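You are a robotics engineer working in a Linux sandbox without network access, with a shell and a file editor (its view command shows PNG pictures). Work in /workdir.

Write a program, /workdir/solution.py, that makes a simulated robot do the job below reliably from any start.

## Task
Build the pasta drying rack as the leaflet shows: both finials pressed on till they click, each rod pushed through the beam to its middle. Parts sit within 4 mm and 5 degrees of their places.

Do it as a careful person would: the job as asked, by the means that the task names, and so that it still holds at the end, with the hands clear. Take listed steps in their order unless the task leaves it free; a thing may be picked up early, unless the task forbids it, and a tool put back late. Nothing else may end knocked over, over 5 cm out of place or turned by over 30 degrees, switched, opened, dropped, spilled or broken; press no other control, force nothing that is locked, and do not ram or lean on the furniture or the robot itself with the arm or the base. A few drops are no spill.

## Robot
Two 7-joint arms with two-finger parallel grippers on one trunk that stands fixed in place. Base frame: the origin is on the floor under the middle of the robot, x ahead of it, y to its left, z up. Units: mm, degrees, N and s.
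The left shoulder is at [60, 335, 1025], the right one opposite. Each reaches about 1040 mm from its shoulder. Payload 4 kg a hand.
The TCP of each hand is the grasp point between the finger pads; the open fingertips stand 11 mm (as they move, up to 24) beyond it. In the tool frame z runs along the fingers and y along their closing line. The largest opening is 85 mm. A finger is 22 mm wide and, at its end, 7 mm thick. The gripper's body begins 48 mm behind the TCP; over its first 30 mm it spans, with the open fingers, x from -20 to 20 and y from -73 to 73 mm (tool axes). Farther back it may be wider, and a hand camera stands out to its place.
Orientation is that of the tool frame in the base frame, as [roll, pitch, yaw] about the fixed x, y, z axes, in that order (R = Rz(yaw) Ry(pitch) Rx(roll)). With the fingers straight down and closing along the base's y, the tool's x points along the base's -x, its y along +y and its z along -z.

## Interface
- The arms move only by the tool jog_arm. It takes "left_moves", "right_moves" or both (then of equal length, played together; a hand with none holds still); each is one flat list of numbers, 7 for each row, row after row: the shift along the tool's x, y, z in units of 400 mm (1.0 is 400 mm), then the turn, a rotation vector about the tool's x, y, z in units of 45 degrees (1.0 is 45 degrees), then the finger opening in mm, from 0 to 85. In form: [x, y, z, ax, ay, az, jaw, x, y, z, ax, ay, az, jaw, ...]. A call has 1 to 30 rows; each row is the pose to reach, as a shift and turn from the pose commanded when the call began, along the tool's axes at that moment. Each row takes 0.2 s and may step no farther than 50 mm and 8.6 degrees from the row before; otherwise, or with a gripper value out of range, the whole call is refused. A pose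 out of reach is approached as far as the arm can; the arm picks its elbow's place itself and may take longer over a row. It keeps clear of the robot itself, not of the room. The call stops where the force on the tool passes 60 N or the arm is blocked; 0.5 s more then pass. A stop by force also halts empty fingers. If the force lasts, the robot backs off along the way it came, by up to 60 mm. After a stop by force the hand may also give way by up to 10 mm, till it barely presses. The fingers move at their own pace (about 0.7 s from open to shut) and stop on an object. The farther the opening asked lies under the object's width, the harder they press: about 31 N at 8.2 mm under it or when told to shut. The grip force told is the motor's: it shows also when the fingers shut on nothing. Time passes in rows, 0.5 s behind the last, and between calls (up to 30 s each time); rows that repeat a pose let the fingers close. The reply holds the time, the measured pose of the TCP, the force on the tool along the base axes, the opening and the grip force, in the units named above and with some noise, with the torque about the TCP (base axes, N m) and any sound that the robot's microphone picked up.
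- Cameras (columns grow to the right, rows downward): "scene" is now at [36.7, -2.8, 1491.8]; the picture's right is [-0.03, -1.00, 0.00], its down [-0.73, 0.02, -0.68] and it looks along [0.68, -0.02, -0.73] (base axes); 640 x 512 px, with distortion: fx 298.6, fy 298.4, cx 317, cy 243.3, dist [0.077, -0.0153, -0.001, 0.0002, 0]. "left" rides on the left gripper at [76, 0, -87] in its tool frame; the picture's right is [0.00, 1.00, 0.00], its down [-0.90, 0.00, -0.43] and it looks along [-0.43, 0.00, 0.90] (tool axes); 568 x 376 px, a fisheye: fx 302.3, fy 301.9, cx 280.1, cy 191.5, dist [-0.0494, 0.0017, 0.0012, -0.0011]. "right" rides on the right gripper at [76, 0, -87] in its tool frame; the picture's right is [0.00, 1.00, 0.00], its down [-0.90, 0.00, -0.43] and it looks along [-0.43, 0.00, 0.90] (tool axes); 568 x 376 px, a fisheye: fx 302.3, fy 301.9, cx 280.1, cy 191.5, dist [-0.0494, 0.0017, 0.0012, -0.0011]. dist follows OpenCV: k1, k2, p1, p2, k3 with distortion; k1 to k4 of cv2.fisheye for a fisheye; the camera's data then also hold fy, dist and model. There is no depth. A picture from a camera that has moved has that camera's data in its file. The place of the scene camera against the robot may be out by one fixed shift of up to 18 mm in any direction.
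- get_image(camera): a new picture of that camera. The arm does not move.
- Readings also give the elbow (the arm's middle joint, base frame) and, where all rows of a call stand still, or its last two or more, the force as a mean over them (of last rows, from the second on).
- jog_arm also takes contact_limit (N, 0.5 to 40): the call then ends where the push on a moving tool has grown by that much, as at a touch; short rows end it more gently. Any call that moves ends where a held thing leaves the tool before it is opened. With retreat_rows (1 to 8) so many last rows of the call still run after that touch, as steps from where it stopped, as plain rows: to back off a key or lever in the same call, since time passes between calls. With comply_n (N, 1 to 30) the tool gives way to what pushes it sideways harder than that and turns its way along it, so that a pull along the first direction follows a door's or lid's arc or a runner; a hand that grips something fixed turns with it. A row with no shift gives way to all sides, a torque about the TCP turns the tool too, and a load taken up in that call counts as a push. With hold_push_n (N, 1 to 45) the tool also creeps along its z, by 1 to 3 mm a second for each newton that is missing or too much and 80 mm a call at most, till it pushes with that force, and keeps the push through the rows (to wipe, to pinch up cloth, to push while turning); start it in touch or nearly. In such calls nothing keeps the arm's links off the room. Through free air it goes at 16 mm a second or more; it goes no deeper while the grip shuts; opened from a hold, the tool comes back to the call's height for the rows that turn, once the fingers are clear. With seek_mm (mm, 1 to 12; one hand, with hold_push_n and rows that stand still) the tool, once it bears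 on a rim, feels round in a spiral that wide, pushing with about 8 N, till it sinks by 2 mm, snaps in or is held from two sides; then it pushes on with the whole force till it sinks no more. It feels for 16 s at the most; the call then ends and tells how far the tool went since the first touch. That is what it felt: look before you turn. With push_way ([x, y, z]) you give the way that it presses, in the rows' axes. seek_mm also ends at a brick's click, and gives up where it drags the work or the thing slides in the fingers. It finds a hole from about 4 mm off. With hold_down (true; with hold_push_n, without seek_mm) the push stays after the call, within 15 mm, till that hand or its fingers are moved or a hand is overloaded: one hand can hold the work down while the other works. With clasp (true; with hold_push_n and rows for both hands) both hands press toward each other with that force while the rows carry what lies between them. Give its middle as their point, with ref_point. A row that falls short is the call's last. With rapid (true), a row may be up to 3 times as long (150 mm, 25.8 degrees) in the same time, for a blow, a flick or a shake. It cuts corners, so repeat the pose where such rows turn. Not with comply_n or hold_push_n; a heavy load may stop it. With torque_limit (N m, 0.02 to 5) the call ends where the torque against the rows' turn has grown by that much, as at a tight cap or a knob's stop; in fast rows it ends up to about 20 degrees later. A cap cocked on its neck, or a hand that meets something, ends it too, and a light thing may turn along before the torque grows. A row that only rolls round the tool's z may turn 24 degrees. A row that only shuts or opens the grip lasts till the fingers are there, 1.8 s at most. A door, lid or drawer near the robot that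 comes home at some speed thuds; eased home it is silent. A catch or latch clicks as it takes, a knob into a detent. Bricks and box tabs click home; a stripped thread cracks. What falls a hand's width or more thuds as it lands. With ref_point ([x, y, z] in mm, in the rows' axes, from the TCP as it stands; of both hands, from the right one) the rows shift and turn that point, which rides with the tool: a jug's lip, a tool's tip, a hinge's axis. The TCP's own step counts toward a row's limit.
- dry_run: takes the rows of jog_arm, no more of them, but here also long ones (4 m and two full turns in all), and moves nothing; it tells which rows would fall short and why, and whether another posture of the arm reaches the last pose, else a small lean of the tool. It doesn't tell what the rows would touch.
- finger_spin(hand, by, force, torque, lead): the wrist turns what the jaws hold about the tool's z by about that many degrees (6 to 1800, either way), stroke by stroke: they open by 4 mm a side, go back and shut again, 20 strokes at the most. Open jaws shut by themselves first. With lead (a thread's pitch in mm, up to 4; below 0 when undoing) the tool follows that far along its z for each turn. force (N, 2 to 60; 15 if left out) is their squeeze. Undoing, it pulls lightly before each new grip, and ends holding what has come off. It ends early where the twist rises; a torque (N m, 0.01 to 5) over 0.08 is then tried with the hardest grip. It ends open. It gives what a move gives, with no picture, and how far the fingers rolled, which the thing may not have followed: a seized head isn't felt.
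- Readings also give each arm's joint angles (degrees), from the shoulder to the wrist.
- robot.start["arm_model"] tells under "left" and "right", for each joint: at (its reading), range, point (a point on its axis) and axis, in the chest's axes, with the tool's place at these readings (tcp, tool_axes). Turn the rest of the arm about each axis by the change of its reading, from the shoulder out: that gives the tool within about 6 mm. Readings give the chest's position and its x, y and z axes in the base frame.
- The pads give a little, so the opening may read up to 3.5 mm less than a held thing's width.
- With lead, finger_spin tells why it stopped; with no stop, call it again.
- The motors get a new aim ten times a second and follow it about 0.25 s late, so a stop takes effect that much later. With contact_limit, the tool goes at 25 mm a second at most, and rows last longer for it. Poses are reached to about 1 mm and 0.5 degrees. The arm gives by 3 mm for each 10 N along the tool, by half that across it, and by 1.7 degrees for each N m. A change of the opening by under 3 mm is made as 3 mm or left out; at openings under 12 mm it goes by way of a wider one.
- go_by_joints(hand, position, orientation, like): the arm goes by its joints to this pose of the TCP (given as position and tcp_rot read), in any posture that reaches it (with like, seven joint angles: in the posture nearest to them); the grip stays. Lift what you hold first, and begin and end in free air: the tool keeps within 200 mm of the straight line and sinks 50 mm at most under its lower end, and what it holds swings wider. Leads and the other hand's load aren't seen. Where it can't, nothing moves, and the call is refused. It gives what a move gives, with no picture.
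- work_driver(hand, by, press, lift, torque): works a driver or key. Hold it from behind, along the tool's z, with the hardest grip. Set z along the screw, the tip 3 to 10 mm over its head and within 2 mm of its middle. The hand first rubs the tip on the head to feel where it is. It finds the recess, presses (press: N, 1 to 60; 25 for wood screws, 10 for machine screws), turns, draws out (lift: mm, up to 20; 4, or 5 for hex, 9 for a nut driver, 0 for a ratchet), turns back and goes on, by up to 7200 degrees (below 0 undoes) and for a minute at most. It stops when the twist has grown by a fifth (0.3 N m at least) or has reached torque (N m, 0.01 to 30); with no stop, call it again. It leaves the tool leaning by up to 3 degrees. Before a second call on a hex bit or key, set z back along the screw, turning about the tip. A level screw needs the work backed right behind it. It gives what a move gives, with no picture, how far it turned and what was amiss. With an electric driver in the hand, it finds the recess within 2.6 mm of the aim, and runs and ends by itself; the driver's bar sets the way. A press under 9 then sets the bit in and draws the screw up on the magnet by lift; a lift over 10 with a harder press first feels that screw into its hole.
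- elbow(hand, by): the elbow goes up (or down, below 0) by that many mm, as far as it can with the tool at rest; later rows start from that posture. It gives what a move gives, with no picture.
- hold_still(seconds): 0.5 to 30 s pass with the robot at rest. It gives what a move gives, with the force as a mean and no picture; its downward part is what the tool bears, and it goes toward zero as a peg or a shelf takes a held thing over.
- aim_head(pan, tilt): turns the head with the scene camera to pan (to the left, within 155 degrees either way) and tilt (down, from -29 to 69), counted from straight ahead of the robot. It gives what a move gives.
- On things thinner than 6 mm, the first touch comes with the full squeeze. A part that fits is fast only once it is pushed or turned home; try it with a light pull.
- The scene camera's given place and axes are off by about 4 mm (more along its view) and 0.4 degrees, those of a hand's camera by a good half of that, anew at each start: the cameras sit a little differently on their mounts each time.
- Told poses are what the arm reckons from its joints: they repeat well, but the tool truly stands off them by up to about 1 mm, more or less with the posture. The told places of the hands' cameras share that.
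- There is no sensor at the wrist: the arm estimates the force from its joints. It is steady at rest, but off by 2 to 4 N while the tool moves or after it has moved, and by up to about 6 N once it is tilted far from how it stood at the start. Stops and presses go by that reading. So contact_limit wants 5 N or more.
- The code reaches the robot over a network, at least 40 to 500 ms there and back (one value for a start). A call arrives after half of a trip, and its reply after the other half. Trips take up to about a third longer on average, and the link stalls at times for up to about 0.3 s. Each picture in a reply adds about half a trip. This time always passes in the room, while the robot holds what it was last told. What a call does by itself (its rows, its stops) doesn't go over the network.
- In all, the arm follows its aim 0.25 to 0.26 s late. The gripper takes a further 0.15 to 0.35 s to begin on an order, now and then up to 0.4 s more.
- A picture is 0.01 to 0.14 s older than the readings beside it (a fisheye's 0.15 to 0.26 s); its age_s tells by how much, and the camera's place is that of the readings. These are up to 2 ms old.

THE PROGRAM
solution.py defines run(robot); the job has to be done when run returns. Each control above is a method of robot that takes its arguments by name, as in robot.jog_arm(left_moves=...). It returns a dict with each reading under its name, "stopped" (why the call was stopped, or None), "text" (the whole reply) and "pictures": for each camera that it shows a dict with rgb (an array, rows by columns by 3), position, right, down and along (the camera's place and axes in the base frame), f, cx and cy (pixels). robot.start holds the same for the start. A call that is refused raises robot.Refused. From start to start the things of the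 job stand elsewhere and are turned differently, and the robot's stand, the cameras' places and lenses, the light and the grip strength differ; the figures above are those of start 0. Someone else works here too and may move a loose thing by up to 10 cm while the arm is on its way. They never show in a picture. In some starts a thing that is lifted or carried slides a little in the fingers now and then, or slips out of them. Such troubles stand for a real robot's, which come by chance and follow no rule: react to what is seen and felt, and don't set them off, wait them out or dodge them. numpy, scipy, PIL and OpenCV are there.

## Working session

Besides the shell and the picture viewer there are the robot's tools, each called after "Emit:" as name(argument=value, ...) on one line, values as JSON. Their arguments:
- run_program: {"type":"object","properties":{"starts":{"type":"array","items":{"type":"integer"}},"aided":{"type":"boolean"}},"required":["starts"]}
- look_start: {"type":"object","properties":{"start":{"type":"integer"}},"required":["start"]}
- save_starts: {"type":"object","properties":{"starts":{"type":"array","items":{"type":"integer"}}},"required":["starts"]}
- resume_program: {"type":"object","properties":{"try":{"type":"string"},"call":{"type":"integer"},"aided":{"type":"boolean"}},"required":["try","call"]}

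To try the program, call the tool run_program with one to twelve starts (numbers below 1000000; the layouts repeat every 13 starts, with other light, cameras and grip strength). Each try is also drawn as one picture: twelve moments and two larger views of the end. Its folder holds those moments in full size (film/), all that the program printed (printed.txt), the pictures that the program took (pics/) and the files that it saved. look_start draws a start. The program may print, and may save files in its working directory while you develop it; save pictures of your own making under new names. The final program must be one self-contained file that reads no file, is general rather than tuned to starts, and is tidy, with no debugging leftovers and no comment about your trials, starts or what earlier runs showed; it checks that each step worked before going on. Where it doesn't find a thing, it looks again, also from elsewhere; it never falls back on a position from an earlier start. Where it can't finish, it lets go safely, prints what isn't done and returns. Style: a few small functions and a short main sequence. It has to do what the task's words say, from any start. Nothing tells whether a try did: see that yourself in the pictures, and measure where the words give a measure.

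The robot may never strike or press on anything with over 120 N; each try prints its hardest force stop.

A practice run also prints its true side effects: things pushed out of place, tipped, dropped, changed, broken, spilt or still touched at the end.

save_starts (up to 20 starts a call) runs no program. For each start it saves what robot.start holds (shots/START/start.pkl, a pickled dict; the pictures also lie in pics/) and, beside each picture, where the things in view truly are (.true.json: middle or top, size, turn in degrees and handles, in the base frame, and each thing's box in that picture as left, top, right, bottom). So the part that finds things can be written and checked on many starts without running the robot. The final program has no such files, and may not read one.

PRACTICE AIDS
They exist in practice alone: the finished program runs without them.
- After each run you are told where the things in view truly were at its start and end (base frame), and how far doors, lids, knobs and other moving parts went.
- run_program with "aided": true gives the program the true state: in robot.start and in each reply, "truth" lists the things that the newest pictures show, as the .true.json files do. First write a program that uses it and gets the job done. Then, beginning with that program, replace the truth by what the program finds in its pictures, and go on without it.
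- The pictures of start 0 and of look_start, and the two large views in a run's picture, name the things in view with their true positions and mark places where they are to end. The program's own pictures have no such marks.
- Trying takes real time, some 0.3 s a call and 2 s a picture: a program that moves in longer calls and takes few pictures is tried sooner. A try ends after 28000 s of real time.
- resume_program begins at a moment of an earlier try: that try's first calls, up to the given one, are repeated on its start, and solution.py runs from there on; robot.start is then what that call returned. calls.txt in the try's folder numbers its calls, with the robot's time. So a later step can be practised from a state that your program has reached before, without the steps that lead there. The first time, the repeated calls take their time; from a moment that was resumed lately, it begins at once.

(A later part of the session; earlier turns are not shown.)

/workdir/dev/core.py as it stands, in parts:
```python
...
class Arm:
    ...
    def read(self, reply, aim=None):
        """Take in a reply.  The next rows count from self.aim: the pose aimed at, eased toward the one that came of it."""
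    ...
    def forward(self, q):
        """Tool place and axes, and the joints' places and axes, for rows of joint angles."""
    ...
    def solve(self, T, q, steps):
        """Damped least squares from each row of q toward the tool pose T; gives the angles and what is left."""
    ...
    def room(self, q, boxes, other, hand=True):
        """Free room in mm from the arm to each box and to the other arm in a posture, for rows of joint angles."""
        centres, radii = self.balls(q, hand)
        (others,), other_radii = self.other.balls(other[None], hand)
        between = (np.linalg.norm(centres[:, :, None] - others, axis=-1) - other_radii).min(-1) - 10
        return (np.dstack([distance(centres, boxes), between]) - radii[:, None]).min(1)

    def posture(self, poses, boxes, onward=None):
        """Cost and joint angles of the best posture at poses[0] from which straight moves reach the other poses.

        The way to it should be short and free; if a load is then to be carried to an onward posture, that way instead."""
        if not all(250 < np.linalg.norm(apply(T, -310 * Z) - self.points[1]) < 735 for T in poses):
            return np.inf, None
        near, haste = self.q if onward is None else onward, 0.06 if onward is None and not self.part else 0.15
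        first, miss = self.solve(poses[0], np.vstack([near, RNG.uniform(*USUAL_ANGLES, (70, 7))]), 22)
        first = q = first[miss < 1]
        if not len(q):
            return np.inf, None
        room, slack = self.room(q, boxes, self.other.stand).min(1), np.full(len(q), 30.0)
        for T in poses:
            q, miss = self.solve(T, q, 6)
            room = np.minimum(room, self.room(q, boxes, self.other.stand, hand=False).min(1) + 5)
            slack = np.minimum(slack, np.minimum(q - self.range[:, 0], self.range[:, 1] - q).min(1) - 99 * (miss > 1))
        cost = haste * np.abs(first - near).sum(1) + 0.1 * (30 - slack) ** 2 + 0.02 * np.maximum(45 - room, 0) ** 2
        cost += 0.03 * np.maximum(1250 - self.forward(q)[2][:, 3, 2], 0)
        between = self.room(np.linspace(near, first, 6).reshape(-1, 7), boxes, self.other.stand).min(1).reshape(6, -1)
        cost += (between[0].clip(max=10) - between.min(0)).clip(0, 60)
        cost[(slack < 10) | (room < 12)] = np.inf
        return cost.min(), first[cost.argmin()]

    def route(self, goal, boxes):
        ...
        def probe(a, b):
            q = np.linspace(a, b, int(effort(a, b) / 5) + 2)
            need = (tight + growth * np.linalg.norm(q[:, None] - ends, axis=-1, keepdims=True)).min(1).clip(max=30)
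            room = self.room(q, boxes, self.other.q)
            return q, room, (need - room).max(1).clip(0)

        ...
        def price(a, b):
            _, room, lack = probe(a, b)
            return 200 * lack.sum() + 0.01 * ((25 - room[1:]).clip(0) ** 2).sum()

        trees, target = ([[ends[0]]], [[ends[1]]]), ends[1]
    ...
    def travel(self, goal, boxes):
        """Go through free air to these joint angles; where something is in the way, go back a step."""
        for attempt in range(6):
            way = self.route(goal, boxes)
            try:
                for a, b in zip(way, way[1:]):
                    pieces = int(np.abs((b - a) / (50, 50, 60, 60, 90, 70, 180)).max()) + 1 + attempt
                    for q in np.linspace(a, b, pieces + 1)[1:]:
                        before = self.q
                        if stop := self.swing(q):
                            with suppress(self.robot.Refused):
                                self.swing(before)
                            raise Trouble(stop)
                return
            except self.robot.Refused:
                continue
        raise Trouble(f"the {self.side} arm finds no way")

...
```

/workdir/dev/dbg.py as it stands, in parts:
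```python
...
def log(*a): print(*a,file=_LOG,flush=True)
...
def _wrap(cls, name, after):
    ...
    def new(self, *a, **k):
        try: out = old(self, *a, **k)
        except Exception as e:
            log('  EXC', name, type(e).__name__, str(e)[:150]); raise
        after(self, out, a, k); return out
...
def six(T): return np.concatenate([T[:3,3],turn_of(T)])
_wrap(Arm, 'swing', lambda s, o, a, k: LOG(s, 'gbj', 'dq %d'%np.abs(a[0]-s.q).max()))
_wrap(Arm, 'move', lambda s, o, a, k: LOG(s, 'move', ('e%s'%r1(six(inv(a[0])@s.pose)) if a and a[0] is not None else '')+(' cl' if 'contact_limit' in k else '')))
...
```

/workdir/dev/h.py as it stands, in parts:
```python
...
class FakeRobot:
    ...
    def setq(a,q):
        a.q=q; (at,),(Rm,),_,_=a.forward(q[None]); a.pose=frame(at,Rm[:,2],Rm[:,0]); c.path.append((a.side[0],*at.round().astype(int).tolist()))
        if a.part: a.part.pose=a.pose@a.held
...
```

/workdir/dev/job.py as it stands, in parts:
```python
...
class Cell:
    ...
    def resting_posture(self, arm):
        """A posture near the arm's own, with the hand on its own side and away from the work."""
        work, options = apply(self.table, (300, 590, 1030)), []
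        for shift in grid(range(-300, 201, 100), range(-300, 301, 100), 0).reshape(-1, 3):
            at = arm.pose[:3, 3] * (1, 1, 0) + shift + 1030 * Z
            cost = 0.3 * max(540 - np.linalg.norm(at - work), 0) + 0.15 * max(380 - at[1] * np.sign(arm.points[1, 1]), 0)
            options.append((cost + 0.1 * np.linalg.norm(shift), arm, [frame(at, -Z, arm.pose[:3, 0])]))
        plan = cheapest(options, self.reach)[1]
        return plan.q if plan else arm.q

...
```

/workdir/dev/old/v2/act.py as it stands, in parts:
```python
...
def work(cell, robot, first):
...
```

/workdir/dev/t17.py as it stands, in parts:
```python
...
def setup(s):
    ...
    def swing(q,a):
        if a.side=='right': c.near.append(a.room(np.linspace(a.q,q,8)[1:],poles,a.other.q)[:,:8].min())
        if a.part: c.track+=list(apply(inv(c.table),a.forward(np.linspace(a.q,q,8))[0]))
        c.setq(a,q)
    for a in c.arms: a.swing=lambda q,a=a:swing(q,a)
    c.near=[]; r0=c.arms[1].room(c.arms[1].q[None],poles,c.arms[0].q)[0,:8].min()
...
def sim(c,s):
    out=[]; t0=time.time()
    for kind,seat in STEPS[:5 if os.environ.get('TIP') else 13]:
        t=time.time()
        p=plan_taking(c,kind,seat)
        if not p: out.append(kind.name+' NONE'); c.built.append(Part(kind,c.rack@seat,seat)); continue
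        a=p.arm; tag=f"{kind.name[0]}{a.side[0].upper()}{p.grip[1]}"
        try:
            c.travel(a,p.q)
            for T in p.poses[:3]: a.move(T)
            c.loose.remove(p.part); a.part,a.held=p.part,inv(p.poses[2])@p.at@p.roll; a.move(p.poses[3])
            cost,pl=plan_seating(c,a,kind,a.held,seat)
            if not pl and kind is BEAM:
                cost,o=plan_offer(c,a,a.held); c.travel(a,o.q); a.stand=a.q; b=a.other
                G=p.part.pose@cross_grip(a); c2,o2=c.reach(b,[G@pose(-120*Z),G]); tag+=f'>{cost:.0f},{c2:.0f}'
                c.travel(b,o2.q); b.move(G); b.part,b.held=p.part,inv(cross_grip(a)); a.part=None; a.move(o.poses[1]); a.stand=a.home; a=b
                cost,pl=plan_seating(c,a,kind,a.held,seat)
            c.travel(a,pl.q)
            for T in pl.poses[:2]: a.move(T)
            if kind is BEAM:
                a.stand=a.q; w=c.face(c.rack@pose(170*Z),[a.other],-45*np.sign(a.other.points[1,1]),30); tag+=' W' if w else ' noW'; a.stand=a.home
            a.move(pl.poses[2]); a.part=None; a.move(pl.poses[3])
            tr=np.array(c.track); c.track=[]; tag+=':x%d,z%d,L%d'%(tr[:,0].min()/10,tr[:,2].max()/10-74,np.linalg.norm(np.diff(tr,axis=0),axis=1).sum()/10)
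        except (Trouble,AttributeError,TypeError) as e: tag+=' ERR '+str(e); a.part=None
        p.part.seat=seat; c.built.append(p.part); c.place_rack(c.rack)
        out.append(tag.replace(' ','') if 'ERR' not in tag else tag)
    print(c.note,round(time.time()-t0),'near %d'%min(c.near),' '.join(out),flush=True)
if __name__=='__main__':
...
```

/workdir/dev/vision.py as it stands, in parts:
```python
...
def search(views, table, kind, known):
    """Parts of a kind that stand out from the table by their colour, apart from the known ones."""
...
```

```bash
cd /workdir && for d in runs/031_* runs/036_* runs/039_*; do awk -v d=$(basename $d) '/ gbj | move /{last=$0} /EXC swing/{if(last!=prev){print d, substr(last,1,130)}; prev=last}' $d/log.txt; done | sed 's/, /,/g; s/  */ /g; s/F\[[^]]*\]//' | cut -c1-120 | awk '{c[$1]++; if(c[$1]<=4) print}' | head -70
```

```text
031_start62 718.4 r move [729.2,-481.7,859.5]  w11.6/44.1 q[2,53,42,76,117,-56,-105] e[0.1,-0.8,0.4,0.2,-0.0,
031_start62 721.9 r gbj [898.8,-385.9,1030.6]  w11.6/43.9 q[11,46,31,74,84,-20,-84] dq 2 
031_start63 61.1 l move [606.6,143.8,859.2]  w28.1/44.7 q[-29,60,-62,88,29,44,52] e[0.4,0.3,-0.8,0.0,0.2,-0.
031_start64 132.1 l gbj [443.7,570.0,1019.2]  w28.1/31.0 q[-136,-52,-116,110,42,46,-46] dq 4 
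031_start64 569.3 l move [218.2,811.2,859.9]  w11.6/31.1 q[-84,30,-2,112,139,-26,-100] e[0.4,0.4,-0.1,-0.2,-0
031_start64 572.3 l gbj [359.0,871.1,1005.6]  w11.6/31.2 q[-64,21,-4,110,125,0,-101] dq 10 
031_start66 121.9 l move [598.1,48.9,858.1]  w28.0/37.3 q[-1,54,-13,76,-41,60,117] e[-0.2,0.1,-0.2,-0.1,0.2,
031_start66 126.3 l gbj [728.5,-8.7,941.8]  w28.0/36.7 q[1,51,-19,78,-66,34,61] dq 0 
031_start66 909.3 r gbj [605.3,-356.9,867.4]  w11.5/36.9 q[18,31,21,118,26,0,-49] dq 5 
031_start67 283.7 l move [587.8,23.3,857.6]  w27.6/27.1 q[-12,82,-88,63,50,77,66] e[-0.4,-0.8,-0.1,0.1,0.0,
031_start67 662.8 r gbj [606.8,-278.0,869.7]  w11.6/26.4 q[19,30,15,118,65,-3,-95] dq 6 
031_start70 111.3 r gbj [764.9,-221.6,927.1]  w28.0/44.6 q[12,40,17,97,75,-28,59] dq 1 
031_start70 667.9 r gbj [673.8,-388.7,885.3]  w11.6/44.6 q[2,34,14,111,72,-13,-86] dq 3 
031_start71 649.3 r move [618.6,-47.3,1021.8]  w20.5/0.0 q[16,36,-46,91,-100,-66,76] e[0.6,-0.3,-0.5,-0.1,-0.2,
031_start71 655.5 r gbj [777.5,-228.5,1087.2]  w20.5/0.1 q[13,42,-24,91,-66,-69,50] dq 2 
031_start71 742.8 r gbj [761.9,-152.6,1137.1]  w11.6/35.5 q[28,24,25,96,-108,18,89] dq 2 
031_start71 800.6 r gbj [642.7,-285.3,875.6]  w11.9/36.2 q[18,33,22,114,-101,14,91] dq 1 
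031_start72 69.0 l move [582.6,16.9,857.3]  w28.0/35.5 q[-10,54,-36,88,-26,37,99] e[-0.4,0.9,0.4,0.1,-0.1,0
031_start72 74.7 l gbj [746.6,-67.0,935.4]  w28.0/35.0 q[-1,56,-40,80,-47,4,34] dq 1 
031_start72 152.8 r gbj [746.2,-211.0,920.5]  w28.0/36.1 q[4,45,18,92,-92,50,44] dq 1 
031_start73 6.2 r gbj [363.9,-227.7,1054.6]  w85.3/0.0 q[-50,20,-88,101,20,78,142] dq 0 
031_start73 44.8 r gbj [419.1,-287.8,1024.5]  w85.3/0.0 q[-36,17,-57,99,17,74,141] dq 0 {'stops so far': 1}
031_start73 80.2 r gbj [524.1,-271.8,1061.0]  w85.3/0.0 q[-29,17,-50,92,21,63,150] dq 0 {'hardest press of base,
031_start73 132.7 r gbj [659.4,-331.2,1354.2]  w85.3/0.0 q[-98,0,-102,94,51,15,102] dq 6 {'hardest press of base,
036_start70 117.8 r gbj [731.4,-199.4,900.4]  w28.0/45.7 q[0,41,0,96,98,-26,32] dq 0 
036_start70 531.5 r gbj [714.6,-298.7,1052.5]  w11.6/44.6 q[22,22,21,106,66,0,-75] dq 8 
036_start73 180.7 r gbj [772.0,-76.8,918.2]  w28.1/24.1 q[29,52,38,84,-101,52,34] dq 3 
036_start75 75.6 l gbj [670.6,-65.9,951.6]  w28.1/34.8 q[-10,56,-54,94,-17,-3,-24] dq 3 
036_start75 671.7 r move [716.5,-441.8,860.1]  w11.5/34.5 q[4,49,37,81,121,-50,-107] e[-0.3,-0.4,-0.5,-0.0,-
036_start75 674.9 r gbj [859.6,-359.7,977.3]  w11.5/34.9 q[8,45,26,77,103,-25,-96] dq 2 
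036_start76 57.7 l move [607.3,142.3,858.4]  w28.1/33.3 q[-28,59,-59,87,25,43,56] e[0.8,-0.8,-0.1,-0.1,0.1,-
036_start76 122.0 r gbj [652.4,-94.9,898.5]  w28.1/33.7 q[5,46,8,91,-76,56,97] dq 1 
036_start76 128.0 r gbj [789.1,-96.7,958.9]  w28.1/33.7 q[12,43,4,90,-110,23,28] dq 0 
036_start76 222.2 l move [579.4,-14.2,858.5]  w27.6/34.0 q[19,52,-47,93,86,61,-110] e[0.3,0.5,-0.8,-0.0,-0.0,0
036_start77 273.7 r gbj [277.3,-168.7,1113.9]  w85.2/0.2 q[62,-18,18,110,6,73,45] dq 0 
036_start77 277.4 r gbj [236.3,-293.3,1080.1]  w85.2/0.0 q[61,-31,25,119,14,82,95] dq 0 
036_start77 281.3 r gbj [197.4,-361.4,1047.9]  w85.2/0.1 q[61,-39,29,125,19,88,127] dq 0 
036_start77 283.9 r gbj [187.5,-376.5,1038.9]  w85.2/0.1 q[62,-41,31,126,20,89,135] dq 0 
036_start78 11.0 r gbj [534.8,-656.2,893.6]  w85.1/0.0 q[102,-66,97,82,60,74,103] dq 0 
036_start78 54.7 r gbj [457.1,-779.1,868.8]  w85.1/0.1 q[104,-68,105,66,65,89,90] dq 1 {'stops so far': '4,the h
036_start78 62.2 r gbj [516.8,-728.2,832.2]  w85.1/0.1 q[96,-73,98,87,73,67,77] dq 0 {'the right upper arm leant
036_start79 85.1 l move [597.7,47.8,858.6]  w28.0/31.6 q[-18,66,-54,75,4,51,87] e[0.2,0.4,-0.3,-0.0,-0.0,-0
036_start79 196.5 r gbj [775.1,-154.3,891.9]  w28.0/32.1 q[14,46,14,88,92,-28,16] dq 1 
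036_start79 612.5 r gbj [749.0,-326.7,977.6]  w27.6/0.1 q[-7,51,30,70,98,-81,15] dq 2 
036_start79 615.5 r gbj [792.6,-261.7,1045.6]  w27.6/0.1 q[-13,54,10,81,70,-80,24] dq 0 
036_start80 606.1 r gbj [675.1,-334.6,859.9]  w11.7/27.6 q[21,43,38,118,49,-38,-51] dq 3 
036_start80 655.5 r move [682.3,-376.5,859.8]  w11.7/27.7 q[18,45,42,116,56,-43,-56] e[0.4,-0.2,0.5,0.1,0.1,-
036_start80 708.3 r gbj [631.0,-294.7,860.2]  w11.7/27.8 q[17,33,19,116,68,-11,-73] dq 1 
036_start81 58.2 l gbj [758.4,42.0,965.3]  w28.0/41.0 q[-17,55,-54,91,-39,-10,-7] dq 3 
036_start82 72.0 l move [571.7,98.2,857.9]  w28.1/37.9 q[-29,58,-53,97,-3,29,83] e[0.2,0.0,-0.1,0.2,0.1,0.0
036_start82 77.8 l gbj [759.4,64.3,965.2]  w28.1/37.9 q[-21,56,-54,90,-51,-3,15] dq 4 
036_start82 656.6 r gbj [657.7,-274.4,909.6]  w11.6/37.6 q[22,30,17,112,-115,0,96] dq 5 
036_start83 121.2 r gbj [724.9,-217.9,896.7]  w28.1/27.8 q[6,41,12,97,94,-33,29] dq 0 
036_start83 679.8 r gbj [612.9,-281.0,921.8]  w11.7/27.6 q[25,25,26,121,69,-12,-81] dq 1 
036_start83 787.1 r move [700.2,-468.8,860.1]  w11.7/28.0 q[-6,47,30,102,-102,49,123] e[0.2,0.2,-0.4,0.1,-0.
036_start83 848.5 r gbj [678.7,-328.7,880.7]  w11.7/28.0 q[-3,36,8,109,-97,22,95] dq 0 
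039_start71 658.3 r gbj [792.7,-339.7,866.5]  w11.6/35.6 q[19,64,64,67,98,-69,-99] dq 0 
039_start71 662.2 r gbj [927.5,-233.3,1046.9]  w11.6/35.9 q[27,55,54,64,84,-36,-98] dq 1 
039_start71 735.7 r gbj [929.9,-161.0,1083.4]  w11.6/35.7 q[15,49,23,60,95,-28,-85] dq 2 
039_start71 804.7 r move [820.4,-403.7,859.6]  w11.6/36.0 q[-3,63,31,45,128,-66,-112] e[0.0,0.2,0.2,0.2,-0.1,
039_start78 193.1 r move [534.5,-71.9,1022.2]  w50.7/0.1 q[47,33,64,103,-78,82,37] e[-0.1,-0.3,-0.4,-0.0,0.1,
039_start78 509.5 l move [624.4,305.9,859.6]  w11.5/33.0 q[-52,61,-68,121,132,30,-82] e[0.4,0.2,-0.1,0.0,0.1,
039_start78 583.7 r gbj [740.6,55.6,1170.1]  w85.1/0.0 q[24,51,35,63,65,-83,58] dq 2 
039_start78 606.9 r move [660.9,226.1,851.3]  w11.5/32.3 q[51,74,-27,43,-92,-67,78] e[-0.3,0.4,0.3,0.1,-0.1,
039_start84 198.0 r gbj [845.9,-206.6,1001.1]  w44.8/0.0 q[-17,70,-88,45,-110,-67,-130] dq 2 
039_start84 408.7 r gbj [621.3,-241.6,1001.3]  w44.4/0.1 q[17,47,56,71,112,-100,50] dq 3 
039_start84 412.3 r gbj [660.2,73.5,1114.5]  w44.4/0.0 q[24,53,31,72,67,-94,45] dq 0 
039_start84 583.1 r gbj [922.9,-193.3,1054.8]  w11.5/42.5 q[23,53,44,63,86,-37,-85] dq 1 
039_start85 73.9 l gbj [732.6,-88.2,932.5]  w28.2/25.7 q[-2,59,-45,80,-47,2,16] dq 0 
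039_start86 95.5 l move [600.3,159.4,858.7]  w28.1/37.7 q[6,42,7,92,131,-51,-68] e[-0.2,-0.4,-0.3,0.0,-0.0,
```

```bash
cd /workdir && grep -n "TROUBLE\|^STEP" runs/039_start78/log.txt | cut -c1-200 | tail -22; n=$(grep -n "left hand has lost" runs/039_start78/log.txt | tail -1 | cut -d: -f1); sed -n "$((n-45)),$((n+6))p" runs/039_start78/log.txt | grep -v 'look v\|s6 share' | sed 's/, /,/g; s/  */ /g; s/ q\[[^]]*\]//; s/stopped in row.*/STOP/' | cut -c1-170
```

```text
151:STEP 0 upright 22
204:STEP 1 upright 54
254:STEP 2 beam 83
321:STEP 3 finial 126
397:STEP 4 finial 157
470:STEP 5 rod 185
524:STEP 6 rod 218
575:STEP 7 rod 248
628:STEP 8 rod 280
647:TROUBLE Trouble the left hand has lost its part ['insert', 'travel', 'travel', 'swing', 'read']
770:STEP 8 rod 324
805:TROUBLE Trouble the right hand has lost its part ['insert', 'travel', 'travel', 'swing', 'read']
870:STEP 8 rod 364
927:TROUBLE Trouble the right hand has lost its part ['insert', 'slide_rod', 'move', 'read']
1058:STEP 8 rod 445
1083:TROUBLE Trouble the right hand was held up: None ['insert', 'line_up', 'go']
1232:STEP 8 rod 508
1383:TROUBLE Trouble the fingers cannot get down to the rod ['set_right', 'shift_rod', 'grip_part']
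1529:STEP 8 rod 640
1552:TROUBLE Trouble the fingers cannot get down to the rod ['set_right', 'shift_rod', 'grip_part']
1680:STEP 8 rod 692
1709:TROUBLE Trouble the fingers cannot get down to the rod ['set_right', 'shift_rod', 'grip_part']
 > line_up
 472.8 l move [595.2,-43.0,946.6] F[-0.5,-2.1,1.0] w11.5/33.1 e[0.6,-0.7,0.1,0.1,-0.0,-0.2] 
 fit v41 base+5 s2 share 0.92 d[0.3,-0.4,-0.4,0.1,0.1,-0.1] at [792.3,-82.8,753.1] 0.2s
 fit v41 rod s7 share 0.92 d[-0.1,0.0,-0.2,-0.0,0.1,0.0] at [666.0,-39.1,933.7] 0.0s
 475.2 l move [600.7,-43.4,945.9] F[-1.4,-2.4,1.1] w11.5/33.1 e[0.0,-0.2,0.5,0.0,0.2,-0.1] 
 > start_rod
 476.6 l move [615.2,-42.5,946.0] F[-0.2,-3.3,1.5] w11.5/33.1 e[-0.1,-0.3,0.1,0.0,0.1,-0.1] cl 
 fit v42 beam+2 s1 share 0.92 d[0.2,-0.0,-0.2,-0.1,0.1,-0.1] at [793.2,-82.8,931.4] 0.1s
 479.1 l move [624.4,-42.1,946.3] F[-0.7,-2.2,1.4] w11.5/32.8 e[0.2,-0.2,0.1,0.0,0.1,-0.1] cl 
 < start_rod True
 > slide_rod
 479.9 l move [625.9,-42.4,952.4] F[-0.2,-1.6,-1.0] w11.5/32.4 e[0.9,0.1,0.4,0.2,-0.2,0.0] 
 485.2 l move [718.8,-37.3,948.3] F[-2.0,-3.3,1.8] w11.5/32.7 e[0.0,-0.0,0.2,-0.1,0.2,-0.1] cl 
 486.8 l move [718.1,-37.6,945.9] F[-0.2,-3.3,1.3] w11.5/33.3 e[-0.2,0.3,-0.2,0.1,-0.0,0.1] 
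 488.7 l move [718.0,-37.5,945.7] F[0.1,-3.0,3.0] w20.7/0.1 
 491.0 l move [628.9,-42.9,1011.4] F[1.1,-2.7,1.5] w20.7/0.0 e[0.1,0.4,-0.8,-0.1,0.0,0.1] 
 fit v43 base+5 s2 share 0.92 d[-0.1,0.2,-0.1,0.0,0.2,-0.0] at [792.2,-82.6,753.4] 0.2s
 > sight_seated
 fit v43 rod s0.1 share 0.91 d[0.0,-0.2,-0.0,-0.0,0.0,0.0] at [789.2,-33.6,931.9] 0.0s
 fit v43 rod s3 share 0.99 d[-0.6,-0.1,-0.0,-0.0,0.0,-0.0] at [787.6,-33.8,931.9] 0.0s
 < sight_seated [-2.6,49.2,178.5,-0.0,0.0,-0.0]
STEP 8 rod 280
 > plan_taking
 < plan_taking ('left',(-72,47,0),[692.1,278.7,756.0,0.0,-0.0,-22.6],[0.0,0.0,0.0],'')
 494.7 l gbj [616.1,62.9,937.7] F[0.9,-3.6,2.6] w20.7/0.1 dq 4 
 497.0 l gbj [667.2,224.3,868.0] F[0.3,-2.3,1.9] w20.7/0.3 dq 1 
 499.3 l gbj [592.0,320.4,853.6] F[1.4,-2.9,0.7] w20.7/0.1 dq 1 
 501.0 l move [625.1,306.8,807.5] F[0.4,-1.3,1.3] w27.7/0.1 e[-0.4,-0.2,-0.5,0.1,-0.4,0.0] 
 > refine
 fit v44 rod s4 share 1.00 d[-1.4,-0.1,-0.3,0.0,0.0,0.1] at [690.8,278.6,755.7] 0.0s
 fit v44 rod s4 share 1.00 d[-1.3,-0.1,0.0,0.2,0.5,0.1] at [690.9,278.6,756.0] 0.0s
 fit v44 rod s4 share 1.00 d[-1.4,-0.1,-0.3,0.0,0.0,0.1] at [690.8,278.6,755.7] 0.0s
 fit v44 rod s4 share 0.91 d[-2.2,0.2,0.4,-0.0,0.0,0.1] at [690.0,278.9,746.4] 0.0s
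 < refine (np.float64(1.0),True,[691.0,279.0,756.0,0.0,0.0,-23.0])
 503.9 l move [624.4,306.3,807.3] F[0.9,-1.5,1.1] w27.7/0.0 e[0.1,-0.1,0.0,0.0,0.1,-0.0] 
 506.0 l move [624.5,306.2,768.7] F[0.4,-1.7,3.3] w27.7/0.0 e[-0.2,-0.1,0.5,0.0,0.1,-0.0] cl 
 507.4 l move [624.4,306.0,768.7] F[0.4,-1.8,3.4] w11.5/32.1 
 509.5 l move [624.4,305.9,859.6] F[-0.1,-1.2,0.3] w11.5/33.0 e[0.4,0.2,-0.1,0.0,0.1,-0.0] 
 EXC swing Trouble the left hand has lost its part
TROUBLE Trouble the left hand has lost its part ['insert','travel','travel','swing','read']
 > withdraw
 519.3 l gbj [664.3,331.9,966.1] F[-0.5,-2.3,0.4] w0.0/26.7 dq 3 
 525.8 l gbj [561.9,305.0,1051.1] F[1.1,-0.4,-0.4] w0.0/26.7 dq 0 
 527.5 l move [561.8,305.0,1051.0] F[1.1,-0.5,-0.4] w85.1/0.1 
 530.7 l gbj [519.9,458.9,1030.1] F[0.5,-0.5,-0.2] w85.1/0.1 dq 2 
```

```bash
cd /workdir && for d in runs/03[1-9]_*; do grep -q DROP $d/log.txt && continue; awk -v d=$(basename $d) '/^STEP/{s=$2" "$3} /^TROUBLE/{print d, s, substr($0,17,150)}' $d/log.txt; done | sed "s/'//g; s/, /,/g" | cut -c1-150; ls runs | wc -l; ls runs | cut -d_ -f1 | uniq -c | tr '\n' ' '
```

```text
031_start64 9 rod the left hand has lost its part [fetch,back_out,move,read]
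031_start65 9 rod the rod does not go in [insert]
031_start66 1 upright the right hand has lost its part [fetch,back_out,move,read]
031_start67 3 finial the finial is not where it was [fetch,grip_part]
031_start67 3 finial the left hand has lost its part [insert,travel,travel,swing,read]
031_start68 1 upright the upright is not where it was [fetch,grip_part]
036_start73 0 upright the left hand has lost its part [fetch,back_out,move,read]
036_start75 12 rod the rod does not go in [insert]
036_start76 3 finial the left hand has lost its part [insert,travel,travel,swing,read]
036_start76 4 finial the right hand has lost its part [insert,travel,travel,swing,read]
036_start77 3 finial the right arm finds no way [fetch,grip_part,travel,travel]
036_start79 1 upright the upright is not where it was [fetch,grip_part]
036_start80 8 rod the left hand has lost its part [fetch,back_out,move,read]
036_start81 1 upright the right hand has lost its part [fetch,back_out,move,read]
036_start83 4 finial the finial is not where it was [fetch,grip_part]
039_start78 8 rod the left hand has lost its part [insert,travel,travel,swing,read]
039_start78 8 rod the right hand has lost its part [insert,travel,travel,swing,read]
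039_start78 8 rod the right hand has lost its part [insert,slide_rod,move,read]
039_start78 8 rod the right hand was held up: None [insert,line_up,go]
039_start78 8 rod the fingers cannot get down to the rod [set_right,shift_rod,grip_part]
039_start78 8 rod the fingers cannot get down to the rod [set_right,shift_rod,grip_part]
039_start78 8 rod the fingers cannot get down to the rod [set_right,shift_rod,grip_part]
039_start84 11 rod stopped (right hand): the arm was blocked (upper arm on something outside); the commanded pose is now the measured one [insert,trav
039_start86 8 rod the left hand has lost its part [insert,travel,travel,swing,read]
039_start86 12 rod no rod lies within reach [fetch]
039_start86 12 rod no rod lies within reach [fetch]
039_start86 12 rod no rod lies within reach [fetch]
039_start86 12 rod no rod lies within reach [fetch]
039_start86 12 rod no rod lies within reach [fetch]
039_start86 12 rod no rod lies within reach [fetch]
039_start86 12 rod no rod lies within reach [fetch]
039_start87 1 upright the upright is not where it was [fetch,grip_part]
039_start90 2 beam the beam does not go in [insert]
039_start90 3 finial the right arm finds no way [fetch,grip_part,travel,travel]
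039_start90 8 rod the base is not where it should be [insert,line_up,sight_rack,sight]
039_start90 8 rod the rod does not go in [insert]
125
      1 002       1 003       1 004       1 005       1 006       1 007       1 008       1 009       1 010       1 011       1 012       1 013       1 014       1 015       1 016       1 017       2 018      12 019       1 020       1 021       1 022       4 023       4 024      12 025      12 026      12 027      12 029      12 031       1 033      12 036       1 038      10 039 
```

```bash
cd /workdir && cat dev/st7.py; python - <<'E'
import re,glob,numpy as np
R=[]
for d in sorted(glob.glob('/workdir/runs/03[169]_*')):
    for l in open(d+'/log.txt'):
        if ' gbj ' in l and 'stopped' not in l:
            q=eval(re.search(r' q(\[[^]]*\])',l)[1]); dq=int(re.search(r'dq (\d+)',l)[1]); R.append((abs(q[5]),abs(q[1]),dq,d[-11:],q))
A=np.array([r[:3] for r in R])
for lo,hi in ((0,3),(3,6),(6,10),(10,15),(15,20),(20,30),(30,200)):
    m=(A[:,0]>=lo)&(A[:,0]<hi); print(lo,hi,m.sum(),np.percentile(A[m,2],[50,90,99,100]))
print('q2')
for lo,hi in ((0,3),(3,6),(6,10),(10,20),(20,200)):
    m=(A[:,1]>=lo)&(A[:,1]<hi)&(A[:,0]>15); print(lo,hi,m.sum(),np.percentile(A[m,2],[50,90,99,100]))
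for r in sorted(R,key=lambda r:-r[2])[:12]: print(r)
E
n=$(grep -n "upper arm on something" runs/039_start84/log.txt | head -1 | cut -d: -f1); sed -n "$((n-4)),$((n+8))p" runs/039_start84/log.txt | sed 's/, /,/g; s/  */ /g' | cut -c1-130; grep -n "go_by" runs/039_start84/calls.txt | awk -F'[ :]' '{print}' | grep -i " 73[0-9]\.\| 74[0-9]\." | cut -c1-260
```

```text
import re,glob,sys,numpy as np
rows=[]
for f in sorted(glob.glob('/workdir/runs/*/log.txt')):
    run,s=map(int,re.search(r'runs/(\d+)_start(\d+)',f).groups())
    if run<int(sys.argv[1]): continue
    last={}; prev=''
    for l in open(f):
        m=re.search(r'([\d.]+) (\w) (gbj|move) .* q(\[[^]]*\]) (dq (\d+))?',l)
        if m:
            q=eval(m.group(4))
            if m.group(3)=='gbj' and m.group(6): rows.append((run,s,m.group(1),m.group(2),int(m.group(6)),last.get(m.group(2)),q,'stopped' in l,'Refused' in prev))
            last[m.group(2)]=q
        prev=l
dq=np.array([r[4] for r in rows]); print(len(rows),np.histogram(dq,[0,2,4,6,8,12,20,40,400])[0])
for r in rows:
    if r[4]>=int(sys.argv[2]): print(*r)
0 3 32 [ 3.    7.8  10.69 11.  ]
3 6 45 [ 4.    7.    9.56 10.  ]
6 10 47 [2.   5.4  6.54 7.  ]
10 15 67 [1.  3.4 6.  6. ]
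15 20 91 [1.  5.  8.1 9. ]
20 30 178 [ 1.    3.    6.23 11.  ]
30 200 3145 [ 1.  3.  5. 11.]
q2
0 3 21 [ 4.   9.  10.8 11. ]
3 6 16 [2.5 5.5 6.  6. ]
6 10 36 [1.  3.5 6.3 7. ]
10 20 104 [0.   3.   4.97 5.  ]
20 200 3221 [ 1.  3.  5. 11.]
(23, 50, 11, '031_start72', [-5, 50, -67, 57, -48, -23, 118])
(2, 19, 11, '036_start80', [28, 19, -1, 109, 57, 2, -99])
(69, 1, 11, '039_start90', [-20, -1, 29, 107, 1, 69, -5])
(0, 21, 10, '031_start64', [-64, 21, -4, 110, 125, 0, -101])
(73, 0, 10, '031_start73', [-94, 0, -99, 97, 3, 73, 31])
(4, 38, 10, '036_start70', [7, 38, 1, 103, -1, 4, 0])
(81, 22, 9, '031_start72', [-138, -22, -132, 96, 12, 81, 20])
(51, 1, 9, '036_start77', [-4, 1, -18, 122, 43, 51, -93])
(17, 45, 9, '036_start80', [-10, 45, -70, 64, -60, -17, 137])
(3, 40, 9, '039_start89', [19, 40, 2, 88, -150, -3, -15])
(84, 2, 8, '031_start72', [-116, -2, -106, 93, -17, 84, 17])
(0, 22, 8, '036_start70', [22, 22, 21, 106, 66, 0, -75])
 727.0 r move [820.8,-402.6,770.0] F[-0.9,1.8,-0.3] w11.5/42.8 q[1,71,41,50,113,-62,-103] 
 728.9 r move [820.0,-402.8,860.2] F[-1.0,0.5,-0.9] w11.5/43.1 q[1,65,44,46,117,-70,-109] e[0.2,-0.2,-0.2,0.0,0.1,0.2] 
 733.9 r gbj [939.3,-319.1,1168.0] F[-2.7,1.7,0.7] w11.5/43.4 q[12,44,30,66,68,-23,-65] dq 1 
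 EXC swing Refused it found no way there; nothing moved
 736.9 r gbj [934.6,-290.8,1176.2] F[11.3,2.4,1.5] w11.5/42.9 q[3,41,0,65,85,1,-75] dq 45 stopped (right hand): the arm was blocke
 738.1 r gbj [927.4,-281.0,1163.2] F[-13.2,15.0,-11.6] w11.5/42.4 q[0,41,-5,66,84,2,-69] dq 35 stopped (right hand): the arm was b
TROUBLE Trouble stopped (right hand): the arm was blocked (upper arm on something outside); the commanded pose is now the measured
 > withdraw
 742.9 r gbj [933.9,-258.7,1058.8] F[-2.8,-0.3,1.5] w11.5/42.3 q[4,47,-1,67,84,1,-60] dq 4 {'the right upper arm leant on somethin
 EXC swing Refused it found no way there; nothing moved
 EXC swing Refused it found no way there; nothing moved
 744.6 r gbj [942.5,-251.4,1070.8] F[-4.2,0.7,3.0] w11.5/42.4 q[5,48,4,65,88,-8,-63] dq 1 {'hardest press of base,trunk or arm so 
 745.9 r gbj [941.9,-243.7,1074.3] F[-2.4,1.1,2.9] w11.5/42.9 q[6,48,10,63,94,-18,-70] dq 1 {'hardest press of base,trunk or arm s
417:417 733.9 s go_by_joints
418:418 736.9 s go_by_joints
419:419 738.1 s go_by_joints
420:420 742.9 s go_by_joints
421:421 744.6 s go_by_joints
422:422 745.9 s go_by_joints
423:423 747.1 s go_by_joints
424:424 748.9 s go_by_joints
```

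```bash
cd /workdir && cat dev/st9.py; python dev/st9.py 2>&1 | tail -40
```

```text
from h import *
c=fake(0); arms=dict(l=c.arms[0],r=c.arms[1])
rows=[]
for f in sorted(glob.glob('/workdir/runs/*/log.txt')):
    run,s=map(int,re.search(r'runs/(\d+)_start(\d+)',f).groups())
    if run<24: continue
    prev=None
    for l in open(f):
        m=re.search(r'([\d.]+) (\w) gbj (\[[^]]*\]).* q(\[[^]]*\]) dq (\d+)',l)
        cur=m and (float(m.group(1)),m.group(2),np.array(eval(m.group(4)),float))
        if cur and prev and cur[1]==prev[1] and 'stopped' not in l:
            at,R,_,_=arms[cur[1]].forward(np.linspace(prev[2],cur[2],11))
            rot=np.degrees(Rotation.from_matrix(R[:-1].transpose(0,2,1)@R[1:]).magnitude()); L=np.linalg.norm(np.diff(at,axis=0),axis=1)
            rows.append((run,s,cur[0],cur[0]-prev[0],rot.sum(),L.sum(),int(m.group(5)),*prev[2],*cur[2]))
        prev=cur
R=np.array(rows); dt=R[:,3]; A,B=R[:,7:14],R[:,14:21]; D=np.abs(A-B)
from scipy.optimize import least_squares
f=lambda p:np.max([D.max(1)*p[0],R[:,4]*p[1],R[:,5]*p[2]],0)+p[3]
o=least_squares(lambda p:f(p)-dt,[.045,.04,.004,1],loss='cauchy',f_scale=.1); r=dt-f(o.x); print(len(R),o.x*100)
m=np.minimum(abs(A[:,5]),abs(B[:,5])); cross=A[:,5]*B[:,5]<0
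for name,k in dict(far=(m>=20)&~cross,near10=(m<20)&(m>=10)&~cross,near5=(m<10)&(m>=4)&~cross,at0=(m<4),cross_near=cross&(m<10)&(m>=4),cross10=cross&(m>=10)&(m<20),cross20=cross&(m>=20)).items():
    print(name,k.sum(),np.percentile(r[k],[10,50,90,97,99,100]),'slow %.3f'%(r[k]>0.6).mean(),'dq',np.percentile(R[k,6],[50,90,100]))
for i in np.argsort(-r)[:24]: print(R[i,:2].astype(int),R[i,2:4],'%.1f'%r[i],R[i,4:7].astype(int),A[i].astype(int),(B-A)[i].astype(int))
print('---')
far=(m>=20)&~cross
for lo,hi in ((0,30),(30,60),(60,80),(80,100),(100,110),(110,120),(120,140),(140,400)):
    k=far&(R[:,4]>=lo)&(R[:,4]<hi); print('rot',lo,k.sum(),'slow %.3f'%(r[k]>0.6).mean(),'>1: %.3f'%(r[k]>1).mean())
for lo,hi in ((0,100),(100,200),(200,300),(300,400),(400,900)):
    k=far&(R[:,5]>=lo)&(R[:,5]<hi)&(R[:,4]<100); print('len',lo,k.sum(),'slow %.3f'%(r[k]>0.6).mean(),'>1: %.3f'%(r[k]>1).mean())
k=np.where(far&(R[:,4]<110))[0]
for i in k[np.argsort(-r[k])[:14]]: print(R[i,:2].astype(int),R[i,2:4],'%.1f'%r[i],R[i,4:7].astype(int),A[i].astype(int),(B-A)[i].astype(int))
k=np.where(~far&(R[:,4]<100))[0]; print()
for i in k[np.argsort(-r[k])[:14]]: print(R[i,:2].astype(int),R[i,2:4],'%.1f'%r[i],R[i,4:7].astype(int),A[i].astype(int),(B-A)[i].astype(int))
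rot 60 251 slow 0.028 >1: 0.000
rot 80 475 slow 0.027 >1: 0.004
rot 100 84 slow 0.036 >1: 0.024
rot 110 100 slow 0.050 >1: 0.040
rot 120 162 slow 0.099 >1: 0.099
rot 140 502 slow 0.000 >1: 0.000
len 0 724 slow 0.022 >1: 0.000
len 100 1568 slow 0.029 >1: 0.003
len 200 726 slow 0.033 >1: 0.001
len 300 192 slow 0.005 >1: 0.000
len 400 116 slow 0.009 >1: 0.000
[29 54] [408.4   6.2] 1.6 [101 360   4] [-15  39 -53  91  91  42   0] [ 44  21  11 -18  17  18  74]
[33 73] [46.2  4. ] 1.6 [  7 110  12] [-36  52 -86  94 -65  67 107] [ 24  -4  21 -31  -3  15 -14]
[25 24] [180.3   5.2] 1.3 [ 83 153   3] [ 13  47  22  88  60 -50 -64] [  8  -3   1   0 -61  27 -28]
[27 38] [194.    5.7] 1.3 [109  76   0] [ 20  36  16 112  55  58 -59] [-4 -5 -8 16 42 -9 71]
[25 21] [555.5   3.6] 1.1 [ 20 259   4] [ -9  49 -50 110 -47 -76  49] [ 22  -2 -13  -5 -33  -9   8]
[29 57] [725.7   4.5] 1.1 [ 84 173   1] [29 39  2 98 63 46 -5] [ 0  3  1  2 51  7 39]
[25 21] [247.2   3.5] 1.1 [ 46 160   0] [ 24  33  13  88 -68  46  67] [  4 -25  -9  32 -14 -25 -32]
[31 66] [915.8   3.7] 1.1 [ 18 151   0] [ 30  27   7 114  46  23 -79] [ 10  -3 -17  -4  25  25 -36]
[39 87] [532.6   2.6] 1.0 [ 12 170   1] [  10   46  -50  108  103   87 -129] [-13   9   5   9  11 -10 -16]
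[39 87] [550.    3.1] 1.0 [ 25 295   2] [  10   49  -40  102  113   90 -132] [ 24  -3  -6 -12 -26  -4   6]
[39 86] [215.6   4.2] 1.0 [ 84 112   4] [ 32  61  40  50 -50  79  78] [  0 -18  -3  36 -28 -11 -48]
[25 21] [612.4   2.9] 0.9 [ 12 206   1] [ 11  33 -32 100 -78 -56  56] [ 23   4   3  -1 -16  -8   2]
[25 25] [103.7   3.4] 0.9 [ 35 212   1] [-88  44 -42  68 -17  79 -61] [ 33   0  14   7  12  -1 -30]
[24 12] [681.1   3.7] 0.9 [ 72 147   1] [-11  19  49 104   6  63 -89] [-26  30   1 -15 -24  13 -39]

[25 21] [441.7   4.3] 1.8 [22 76  1] [ 21  51  33  72  60 -17 -59] [ -1  -3 -10 -11 -32  33  27]
[26 27] [794.    4.8] 1.7 [ 21 289   0] [ 27  35  26 115  44   3 -79] [ 13 -11 -36  -6  26  45 -35]
[39 71] [816.6   4. ] 1.7 [ 25 112   2] [ 12  44  27  66  60 -15 -73] [  4  -9 -11  10 -30  27  21]
[36 80] [761.2   3.9] 1.5 [ 11 148   2] [ 15  31   9 110  52  -3 -61] [  7  -7 -21   5  18  31 -31]
[39 86] [259.6   4.8] 1.5 [44 74  3] [ 38  57  22  69 114 -26 -24] [ 19   1   2  11  -3  50 -34]
[25 25] [722.3   3.9] 1.4 [ 36 170   3] [   0   39   76  112   61   -6 -133] [ 20   1  19   4  34 -25  -7]
[29 59] [57.7  5.1] 1.3 [73 91  2] [ -1  56 -40  82 -46   6  44] [ 11   0   0  -7 -15 -28 -60]
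[31 72] [82.5  4. ] 1.2 [55 22  1] [  6  56 -40  75 -62 -18  -8] [  7   0  -2  -5 -16 -21 -40]
[26 36] [157.1   4.7] 1.1 [ 69 269   2] [-14  55  12  66  60 -32 127] [  6  -4   8   5 -56  50   4]
[25 24] [391.3   3.4] 1.0 [17 88  1] [ 24  50  41  68  46  -2 -59] [  2  -5 -11  -4 -31  25  31]
[39 71] [252.3   4.1] 1.0 [ 75 320   1] [  11   49   34   54   75  -37 -102] [ 11  -4  21  12 -45  45 -17]
[24 12] [151.5   3.1] 1.0 [36 72  1] [-140  -26  -92  118    7    6  102] [ 26  26  20   1 -11  10   1]
[27 39] [837.1   3.5] 1.0 [ 28 254   1] [ 16  34  35 110  54 -44 -47] [ 28 -20  -8  18 -34  34   2]
[26 29] [94.   3.6] 1.0 [42 45  0] [ 23  36   6  99 120  -1   8] [ 9  6 -9  1 -7 36 36]
```

```bash
cd /workdir/dev && mkdir -p old/v8 && cp core.py parts.py vision.py job.py act.py dbg.py old/v8/ && python - <<'E'
import re
s=open('core.py').read()
s=s.replace("""        room, slack = self.room(q, boxes, self.other.stand).min(1), np.full(len(q), 30.0)
        for T in poses:
            q, miss = self.solve(T, q, 6)
""","""        room, slack, bend = self.room(q, boxes, self.other.stand).min(1), np.full(len(q), 30.0), np.full(len(q), 25.0)
        for T in poses:
            q, miss = self.solve(T, q, 6)
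            bend = np.minimum(bend, q[:, 5] * np.sign(first[:, 5]))
""")
s=s.replace("""        cost += 0.03 * np.maximum(1250 - self.forward(q)[2][:, 3, 2], 0)
""","""        cost += 0.03 * np.maximum(1250 - self.forward(q)[2][:, 3, 2], 0)
        cost += 0.05 * (25 - bend.clip(0)) ** 2 + 12 * (first[:, 5] * near[5] < 0)
""")
s=s.replace("""        The way to it should be short and free; if a load is then to be carried to an onward posture, that way instead.\"\"\"""",
"""        The way to it should be short and free; if a load is then to be carried to an onward posture, that way instead.
        The wrist should stay bent: when it is stretched, the elbow swings out of its line.\"\"\"""")
s=s.replace("""            _, room, lack = probe(a, b)
            return 200 * lack.sum() + 0.01 * ((25 - room[1:]).clip(0) ** 2).sum()
""","""            q, room, lack = probe(a, b)
            stretch = (2 - np.abs(q[1:, 5:6]) / 15).clip(0, 1)
            return 200 * lack.sum() + 0.01 * ((25 + 45 * stretch - room[1:]).clip(0) ** 2).sum() + 2 * stretch.sum() + 30 * stretch[-1, 0]
""")
s=s.replace("""                    pieces = int(np.abs((b - a) / (50, 50, 60, 60, 90, 70, 180)).max()) + 1 + attempt
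                    for q in np.linspace(a, b, pieces + 1)[1:]:
""","""                    pieces = int(np.abs((b - a) / (50, 50, 60, 60, 90, 70, 90)).max()) + 1 + attempt
                    for q in [q for q in np.linspace(a, b, pieces + 1)[1:-1] if abs(q[5]) > 10] + [b]:
""")
open('core.py','w').write(s)
s=open('job.py').read()
s=s.replace("""            cost = 0.3 * max(540 - np.linalg.norm(at - work), 0) + 0.15 * max(380 - at[1] * np.sign(arm.points[1, 1]), 0)
""","""            cost = 0.3 * max(540 - np.linalg.norm(at - work), 0) + 0.15 * max(380 - at[1] * np.sign(arm.points[1, 1]), 0)
            cost += max(230 - np.linalg.norm(at - arm.points[1]), 0)
""")
s=s.replace("with the hand on its own side and away from the work.","with the hand on its own side, away from the work and from its shoulder.")
open('job.py','w').write(s)
s=open('dbg.py').read()
s=s.replace("'dq %d'%np.abs(a[0]-s.q).max())","'dq %d'%np.abs(a[0]-s.q).max()+(' to%s'%np.round(a[0]).astype(int).tolist())*bool(np.abs(a[0]-s.q).max()>7))")
s=s.replace("log('  EXC', name, type(e).__name__, str(e)[:150]); raise","log('  EXC', name, type(e).__name__, str(e)[:150], np.round(a[0]).astype(int).tolist() if name=='swing' else ''); raise")
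open('dbg.py','w').write(s)
s=open('t17.py').read()
s=s.replace("        c.setq(a,q)\n    for a in c.arms: a.swing","        c.sing[0]+=1; c.sing[1]+=abs(q[5])<15; c.sing[2]+=q[5]*a.q[5]<0\n        if a.side=='right':\n            Q=np.linspace(a.q,q,8); Q=Q[np.abs(Q[:,5])<15]\n            if len(Q): c.sing[3]=min(c.sing[3],int(a.room(Q,poles,a.other.q)[:,:8].min()))\n        c.setq(a,q)\n    c.sing=[0,0,0,999]\n    for a in c.arms: a.swing")
s=s.replace("'near %d'%min(c.near),","'near %d'%min(c.near),'sing',[int(v) for v in c.sing],")
open('t17.py','w').write(s)
E
ls ../shots | sort -n | tr '\n' ' '; (python t17.py 84 200 201 202 203 204 205 > o1.txt 2>&1 &  python t17.py 206 207 208 209 210 211 212 > o2.txt 2>&1; wait); cut -c1-135 o1.txt o2.txt; grep -c "ERR\|NONE" o1.txt o2.txt
```

```text
0 1 2 3 4 5 6 7 8 9 10 11 12 38 39 40 41 42 43 44 45 46 47 48 49 50 52 56 59 60 61 62 63 64 65 66 67 68 69 70 71 72 73 75 77 78 200 201 202 203 204 205 206 207 208 209 210 211 212 213 214 215 216 217 218 219 220 221 222 223 224 225 226 227 228 229 230 231 232 233 234 235 236 237 238 239 Traceback (most recent call last):
  File "/workdir/dev/t17.py", line 67, in <module>
    c=setup(s); print(s,len(c.loose),end=' '); sim(c,s)
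  File "/workdir/dev/t17.py", line 4, in setup
    c=fake(s)
  File "/workdir/dev/h.py", line 34, in fake
    c=Cell.__new__(Cell); r=c.robot=FakeRobot(s); c.loose=[]; c.built=[]; c.setbacks=0
                                    ~~~~~~~~~^^^
  File "/workdir/dev/h.py", line 31, in __init__
    def __init__(self,s): self.start=start(s)
                                     ~~~~~^^^
  File "/workdir/dev/h.py", line 9, in start
    def start(s): return pickle.load(open(f'/workdir/shots/{s}/start.pkl','rb'))
                                     ~~~~^^^^^^^^^^^^^^^^^^^^^^^^^^^^^^^^^^^^^^
FileNotFoundError: [Errno 2] No such file or directory: '/workdir/shots/84/start.pkl'
206 13 start 15 home 93 llr first 17 home 69[[486,442],[440,-426]] 23 near 39 sing [76, 0, 2, 129] uR32:x13,z19,L27 uR45:x7,z19,L28 bL4
207 13 start 38 home 67 lll first 33 home 67[[619,86],[273,-55]] 25 near 59 sing [74, 0, 0, 999] uL32:x10,z18,L18 uL32:x9,z19,L25 bL30W
208 13 start 32 home 77 llr first 33 home 93[[393,427],[471,-444]] 37 near 36 sing [89, 1, 4, 64] uR32:x10,z24,L28 uR32:x3,z19,L59 bR10
209 13 start 14 home 85 llr first 19 home 95[[444,418],[462,-485]] 51 near 27 sing [103, 1, 3, 91] uL32:x11,z21,L57 uR15:x13,z28,L54 bL
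210 13 start 12 home 98 llr first 15 home 80[[404,401],[439,-440]] 37 near 43 sing [83, 0, 9, 78] uR32:x10,z20,L27 uR32:x9,z24,L30 bR10
211 13 start 12 home 94 llr first 17 home 72[[399,412],[439,-435]] 25 near 43 sing [82, 0, 0, 999] uR32:x9,z20,L26 uR32:x10,z20,L24 bL3
212 13 start 72 home 75 lrr first 62 home 97[[315,566],[341,-335]] 21 near 54 sing [75, 0, 5, 88] uR15:x10,z21,L28 uR45:x8,z19,L19 bR45
o1.txt:0
o2.txt:0
```

Emit:
save_starts(starts=[84,86,90])

```text
shots/84: start.pkl, pics/000_scene.true.json, pics/000_right.true.json, pics/000_left.true.json
shots/86: start.pkl, pics/000_scene.true.json, pics/000_right.true.json, pics/000_left.true.json
shots/90: start.pkl, pics/000_scene.true.json, pics/000_right.true.json, pics/000_left.true.json
```

```bash
cd /workdir/dev && cat o2.txt | cut -c60-400
```

```text
,-426]] 23 near 39 sing [76, 0, 2, 129] uR32:x13,z19,L27 uR45:x7,z19,L28 bL45W:x19,z33,L27 fL35:x10,z30,L31 fR35:x31,z30,L33 rL47:x5,z24,L37 rL54:x5,z31,L48 rL47:x6,z27,L45 rL47:x7,z30,L54 rL54:x7,z24,L31 rL54:x8,z24,L31 rL54:x9,z24,L32 rR45:x21,z24,L35
-55]] 25 near 59 sing [74, 0, 0, 999] uL32:x10,z18,L18 uL32:x9,z19,L25 bL30W:x16,z35,L32 fL35:x4,z30,L31 fL35:x3,z30,L33 rL8:x7,z26,L39 rL8:x14,z31,L58 rL8:x19,z34,L44 rL25:x19,z32,L47 rL25:x19,z31,L44 rL47:x5,z23,L38 rL54:x5,z23,L40 rL47:x6,z23,L41
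,-444]] 37 near 36 sing [89, 1, 4, 64] uR32:x10,z24,L28 uR32:x3,z19,L59 bR10>31,19W:x4,z24,L59 fL35:x18,z30,L21 fR35:x17,z30,L27 rL54:x6,z24,L46 rL54:x6,z28,L56 rL54:x7,z31,L58 rL47:x7,z40,L72 rR25:x22,z25,L25 rR45:x20,z24,L24 rR25:x22,z25,L26 rR25:x23,z25,L25
,-485]] 51 near 27 sing [103, 1, 3, 91] uL32:x11,z21,L57 uR15:x13,z28,L54 bL30>83,32W:x-9,z56,L177 fL35:x4,z30,L35 fR35:x13,z30,L29 rL54:x12,z24,L19 rL54:x11,z24,L25 rL54:x10,z23,L24 rL54:x9,z23,L24 rL54:x8,z30,L46 rL54:x7,z23,L48 rR54:x6,z23,L41 rR47:x6,z26,L48
,-440]] 37 near 43 sing [83, 0, 9, 78] uR32:x10,z20,L27 uR32:x9,z24,L30 bR10>36,18W:x7,z24,L62 fL35:x5,z30,L33 fL35:x4,z30,L30 rR54:x7,z24,L24 rR54:x7,z24,L24 rL54:x6,z23,L26 rL54:x6,z24,L25 rR47:x6,z29,L49 rR47:x6,z32,L59 rR47:x6,z24,L46 rR47:x6,z24,L60
,-435]] 25 near 43 sing [82, 0, 0, 999] uR32:x9,z20,L26 uR32:x10,z20,L24 bL30>64,26W:x-13,z36,L146 fL35:x20,z30,L22 fR35:x4,z30,L31 rR54:x6,z24,L30 rL47:x6,z28,L52 rL54:x6,z26,L50 rL54:x6,z29,L49 rL54:x6,z24,L26 rL54:x6,z24,L26 rL54:x7,z24,L26 rL54:x7,z24,L27
,-335]] 21 near 54 sing [75, 0, 5, 88] uR15:x10,z21,L28 uR45:x8,z19,L19 bR45W:x17,z33,L32 fL35:x3,z30,L36 fL35:x2,z30,L33 rL54:x11,z24,L28 rL54:x10,z24,L28 rL54:x9,z24,L29 rL54:x7,z23,L31 rR47:x8,z31,L64 rR47:x7,z34,L57 rR54:x6,z31,L58 rR54:x5,z31,L60
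```

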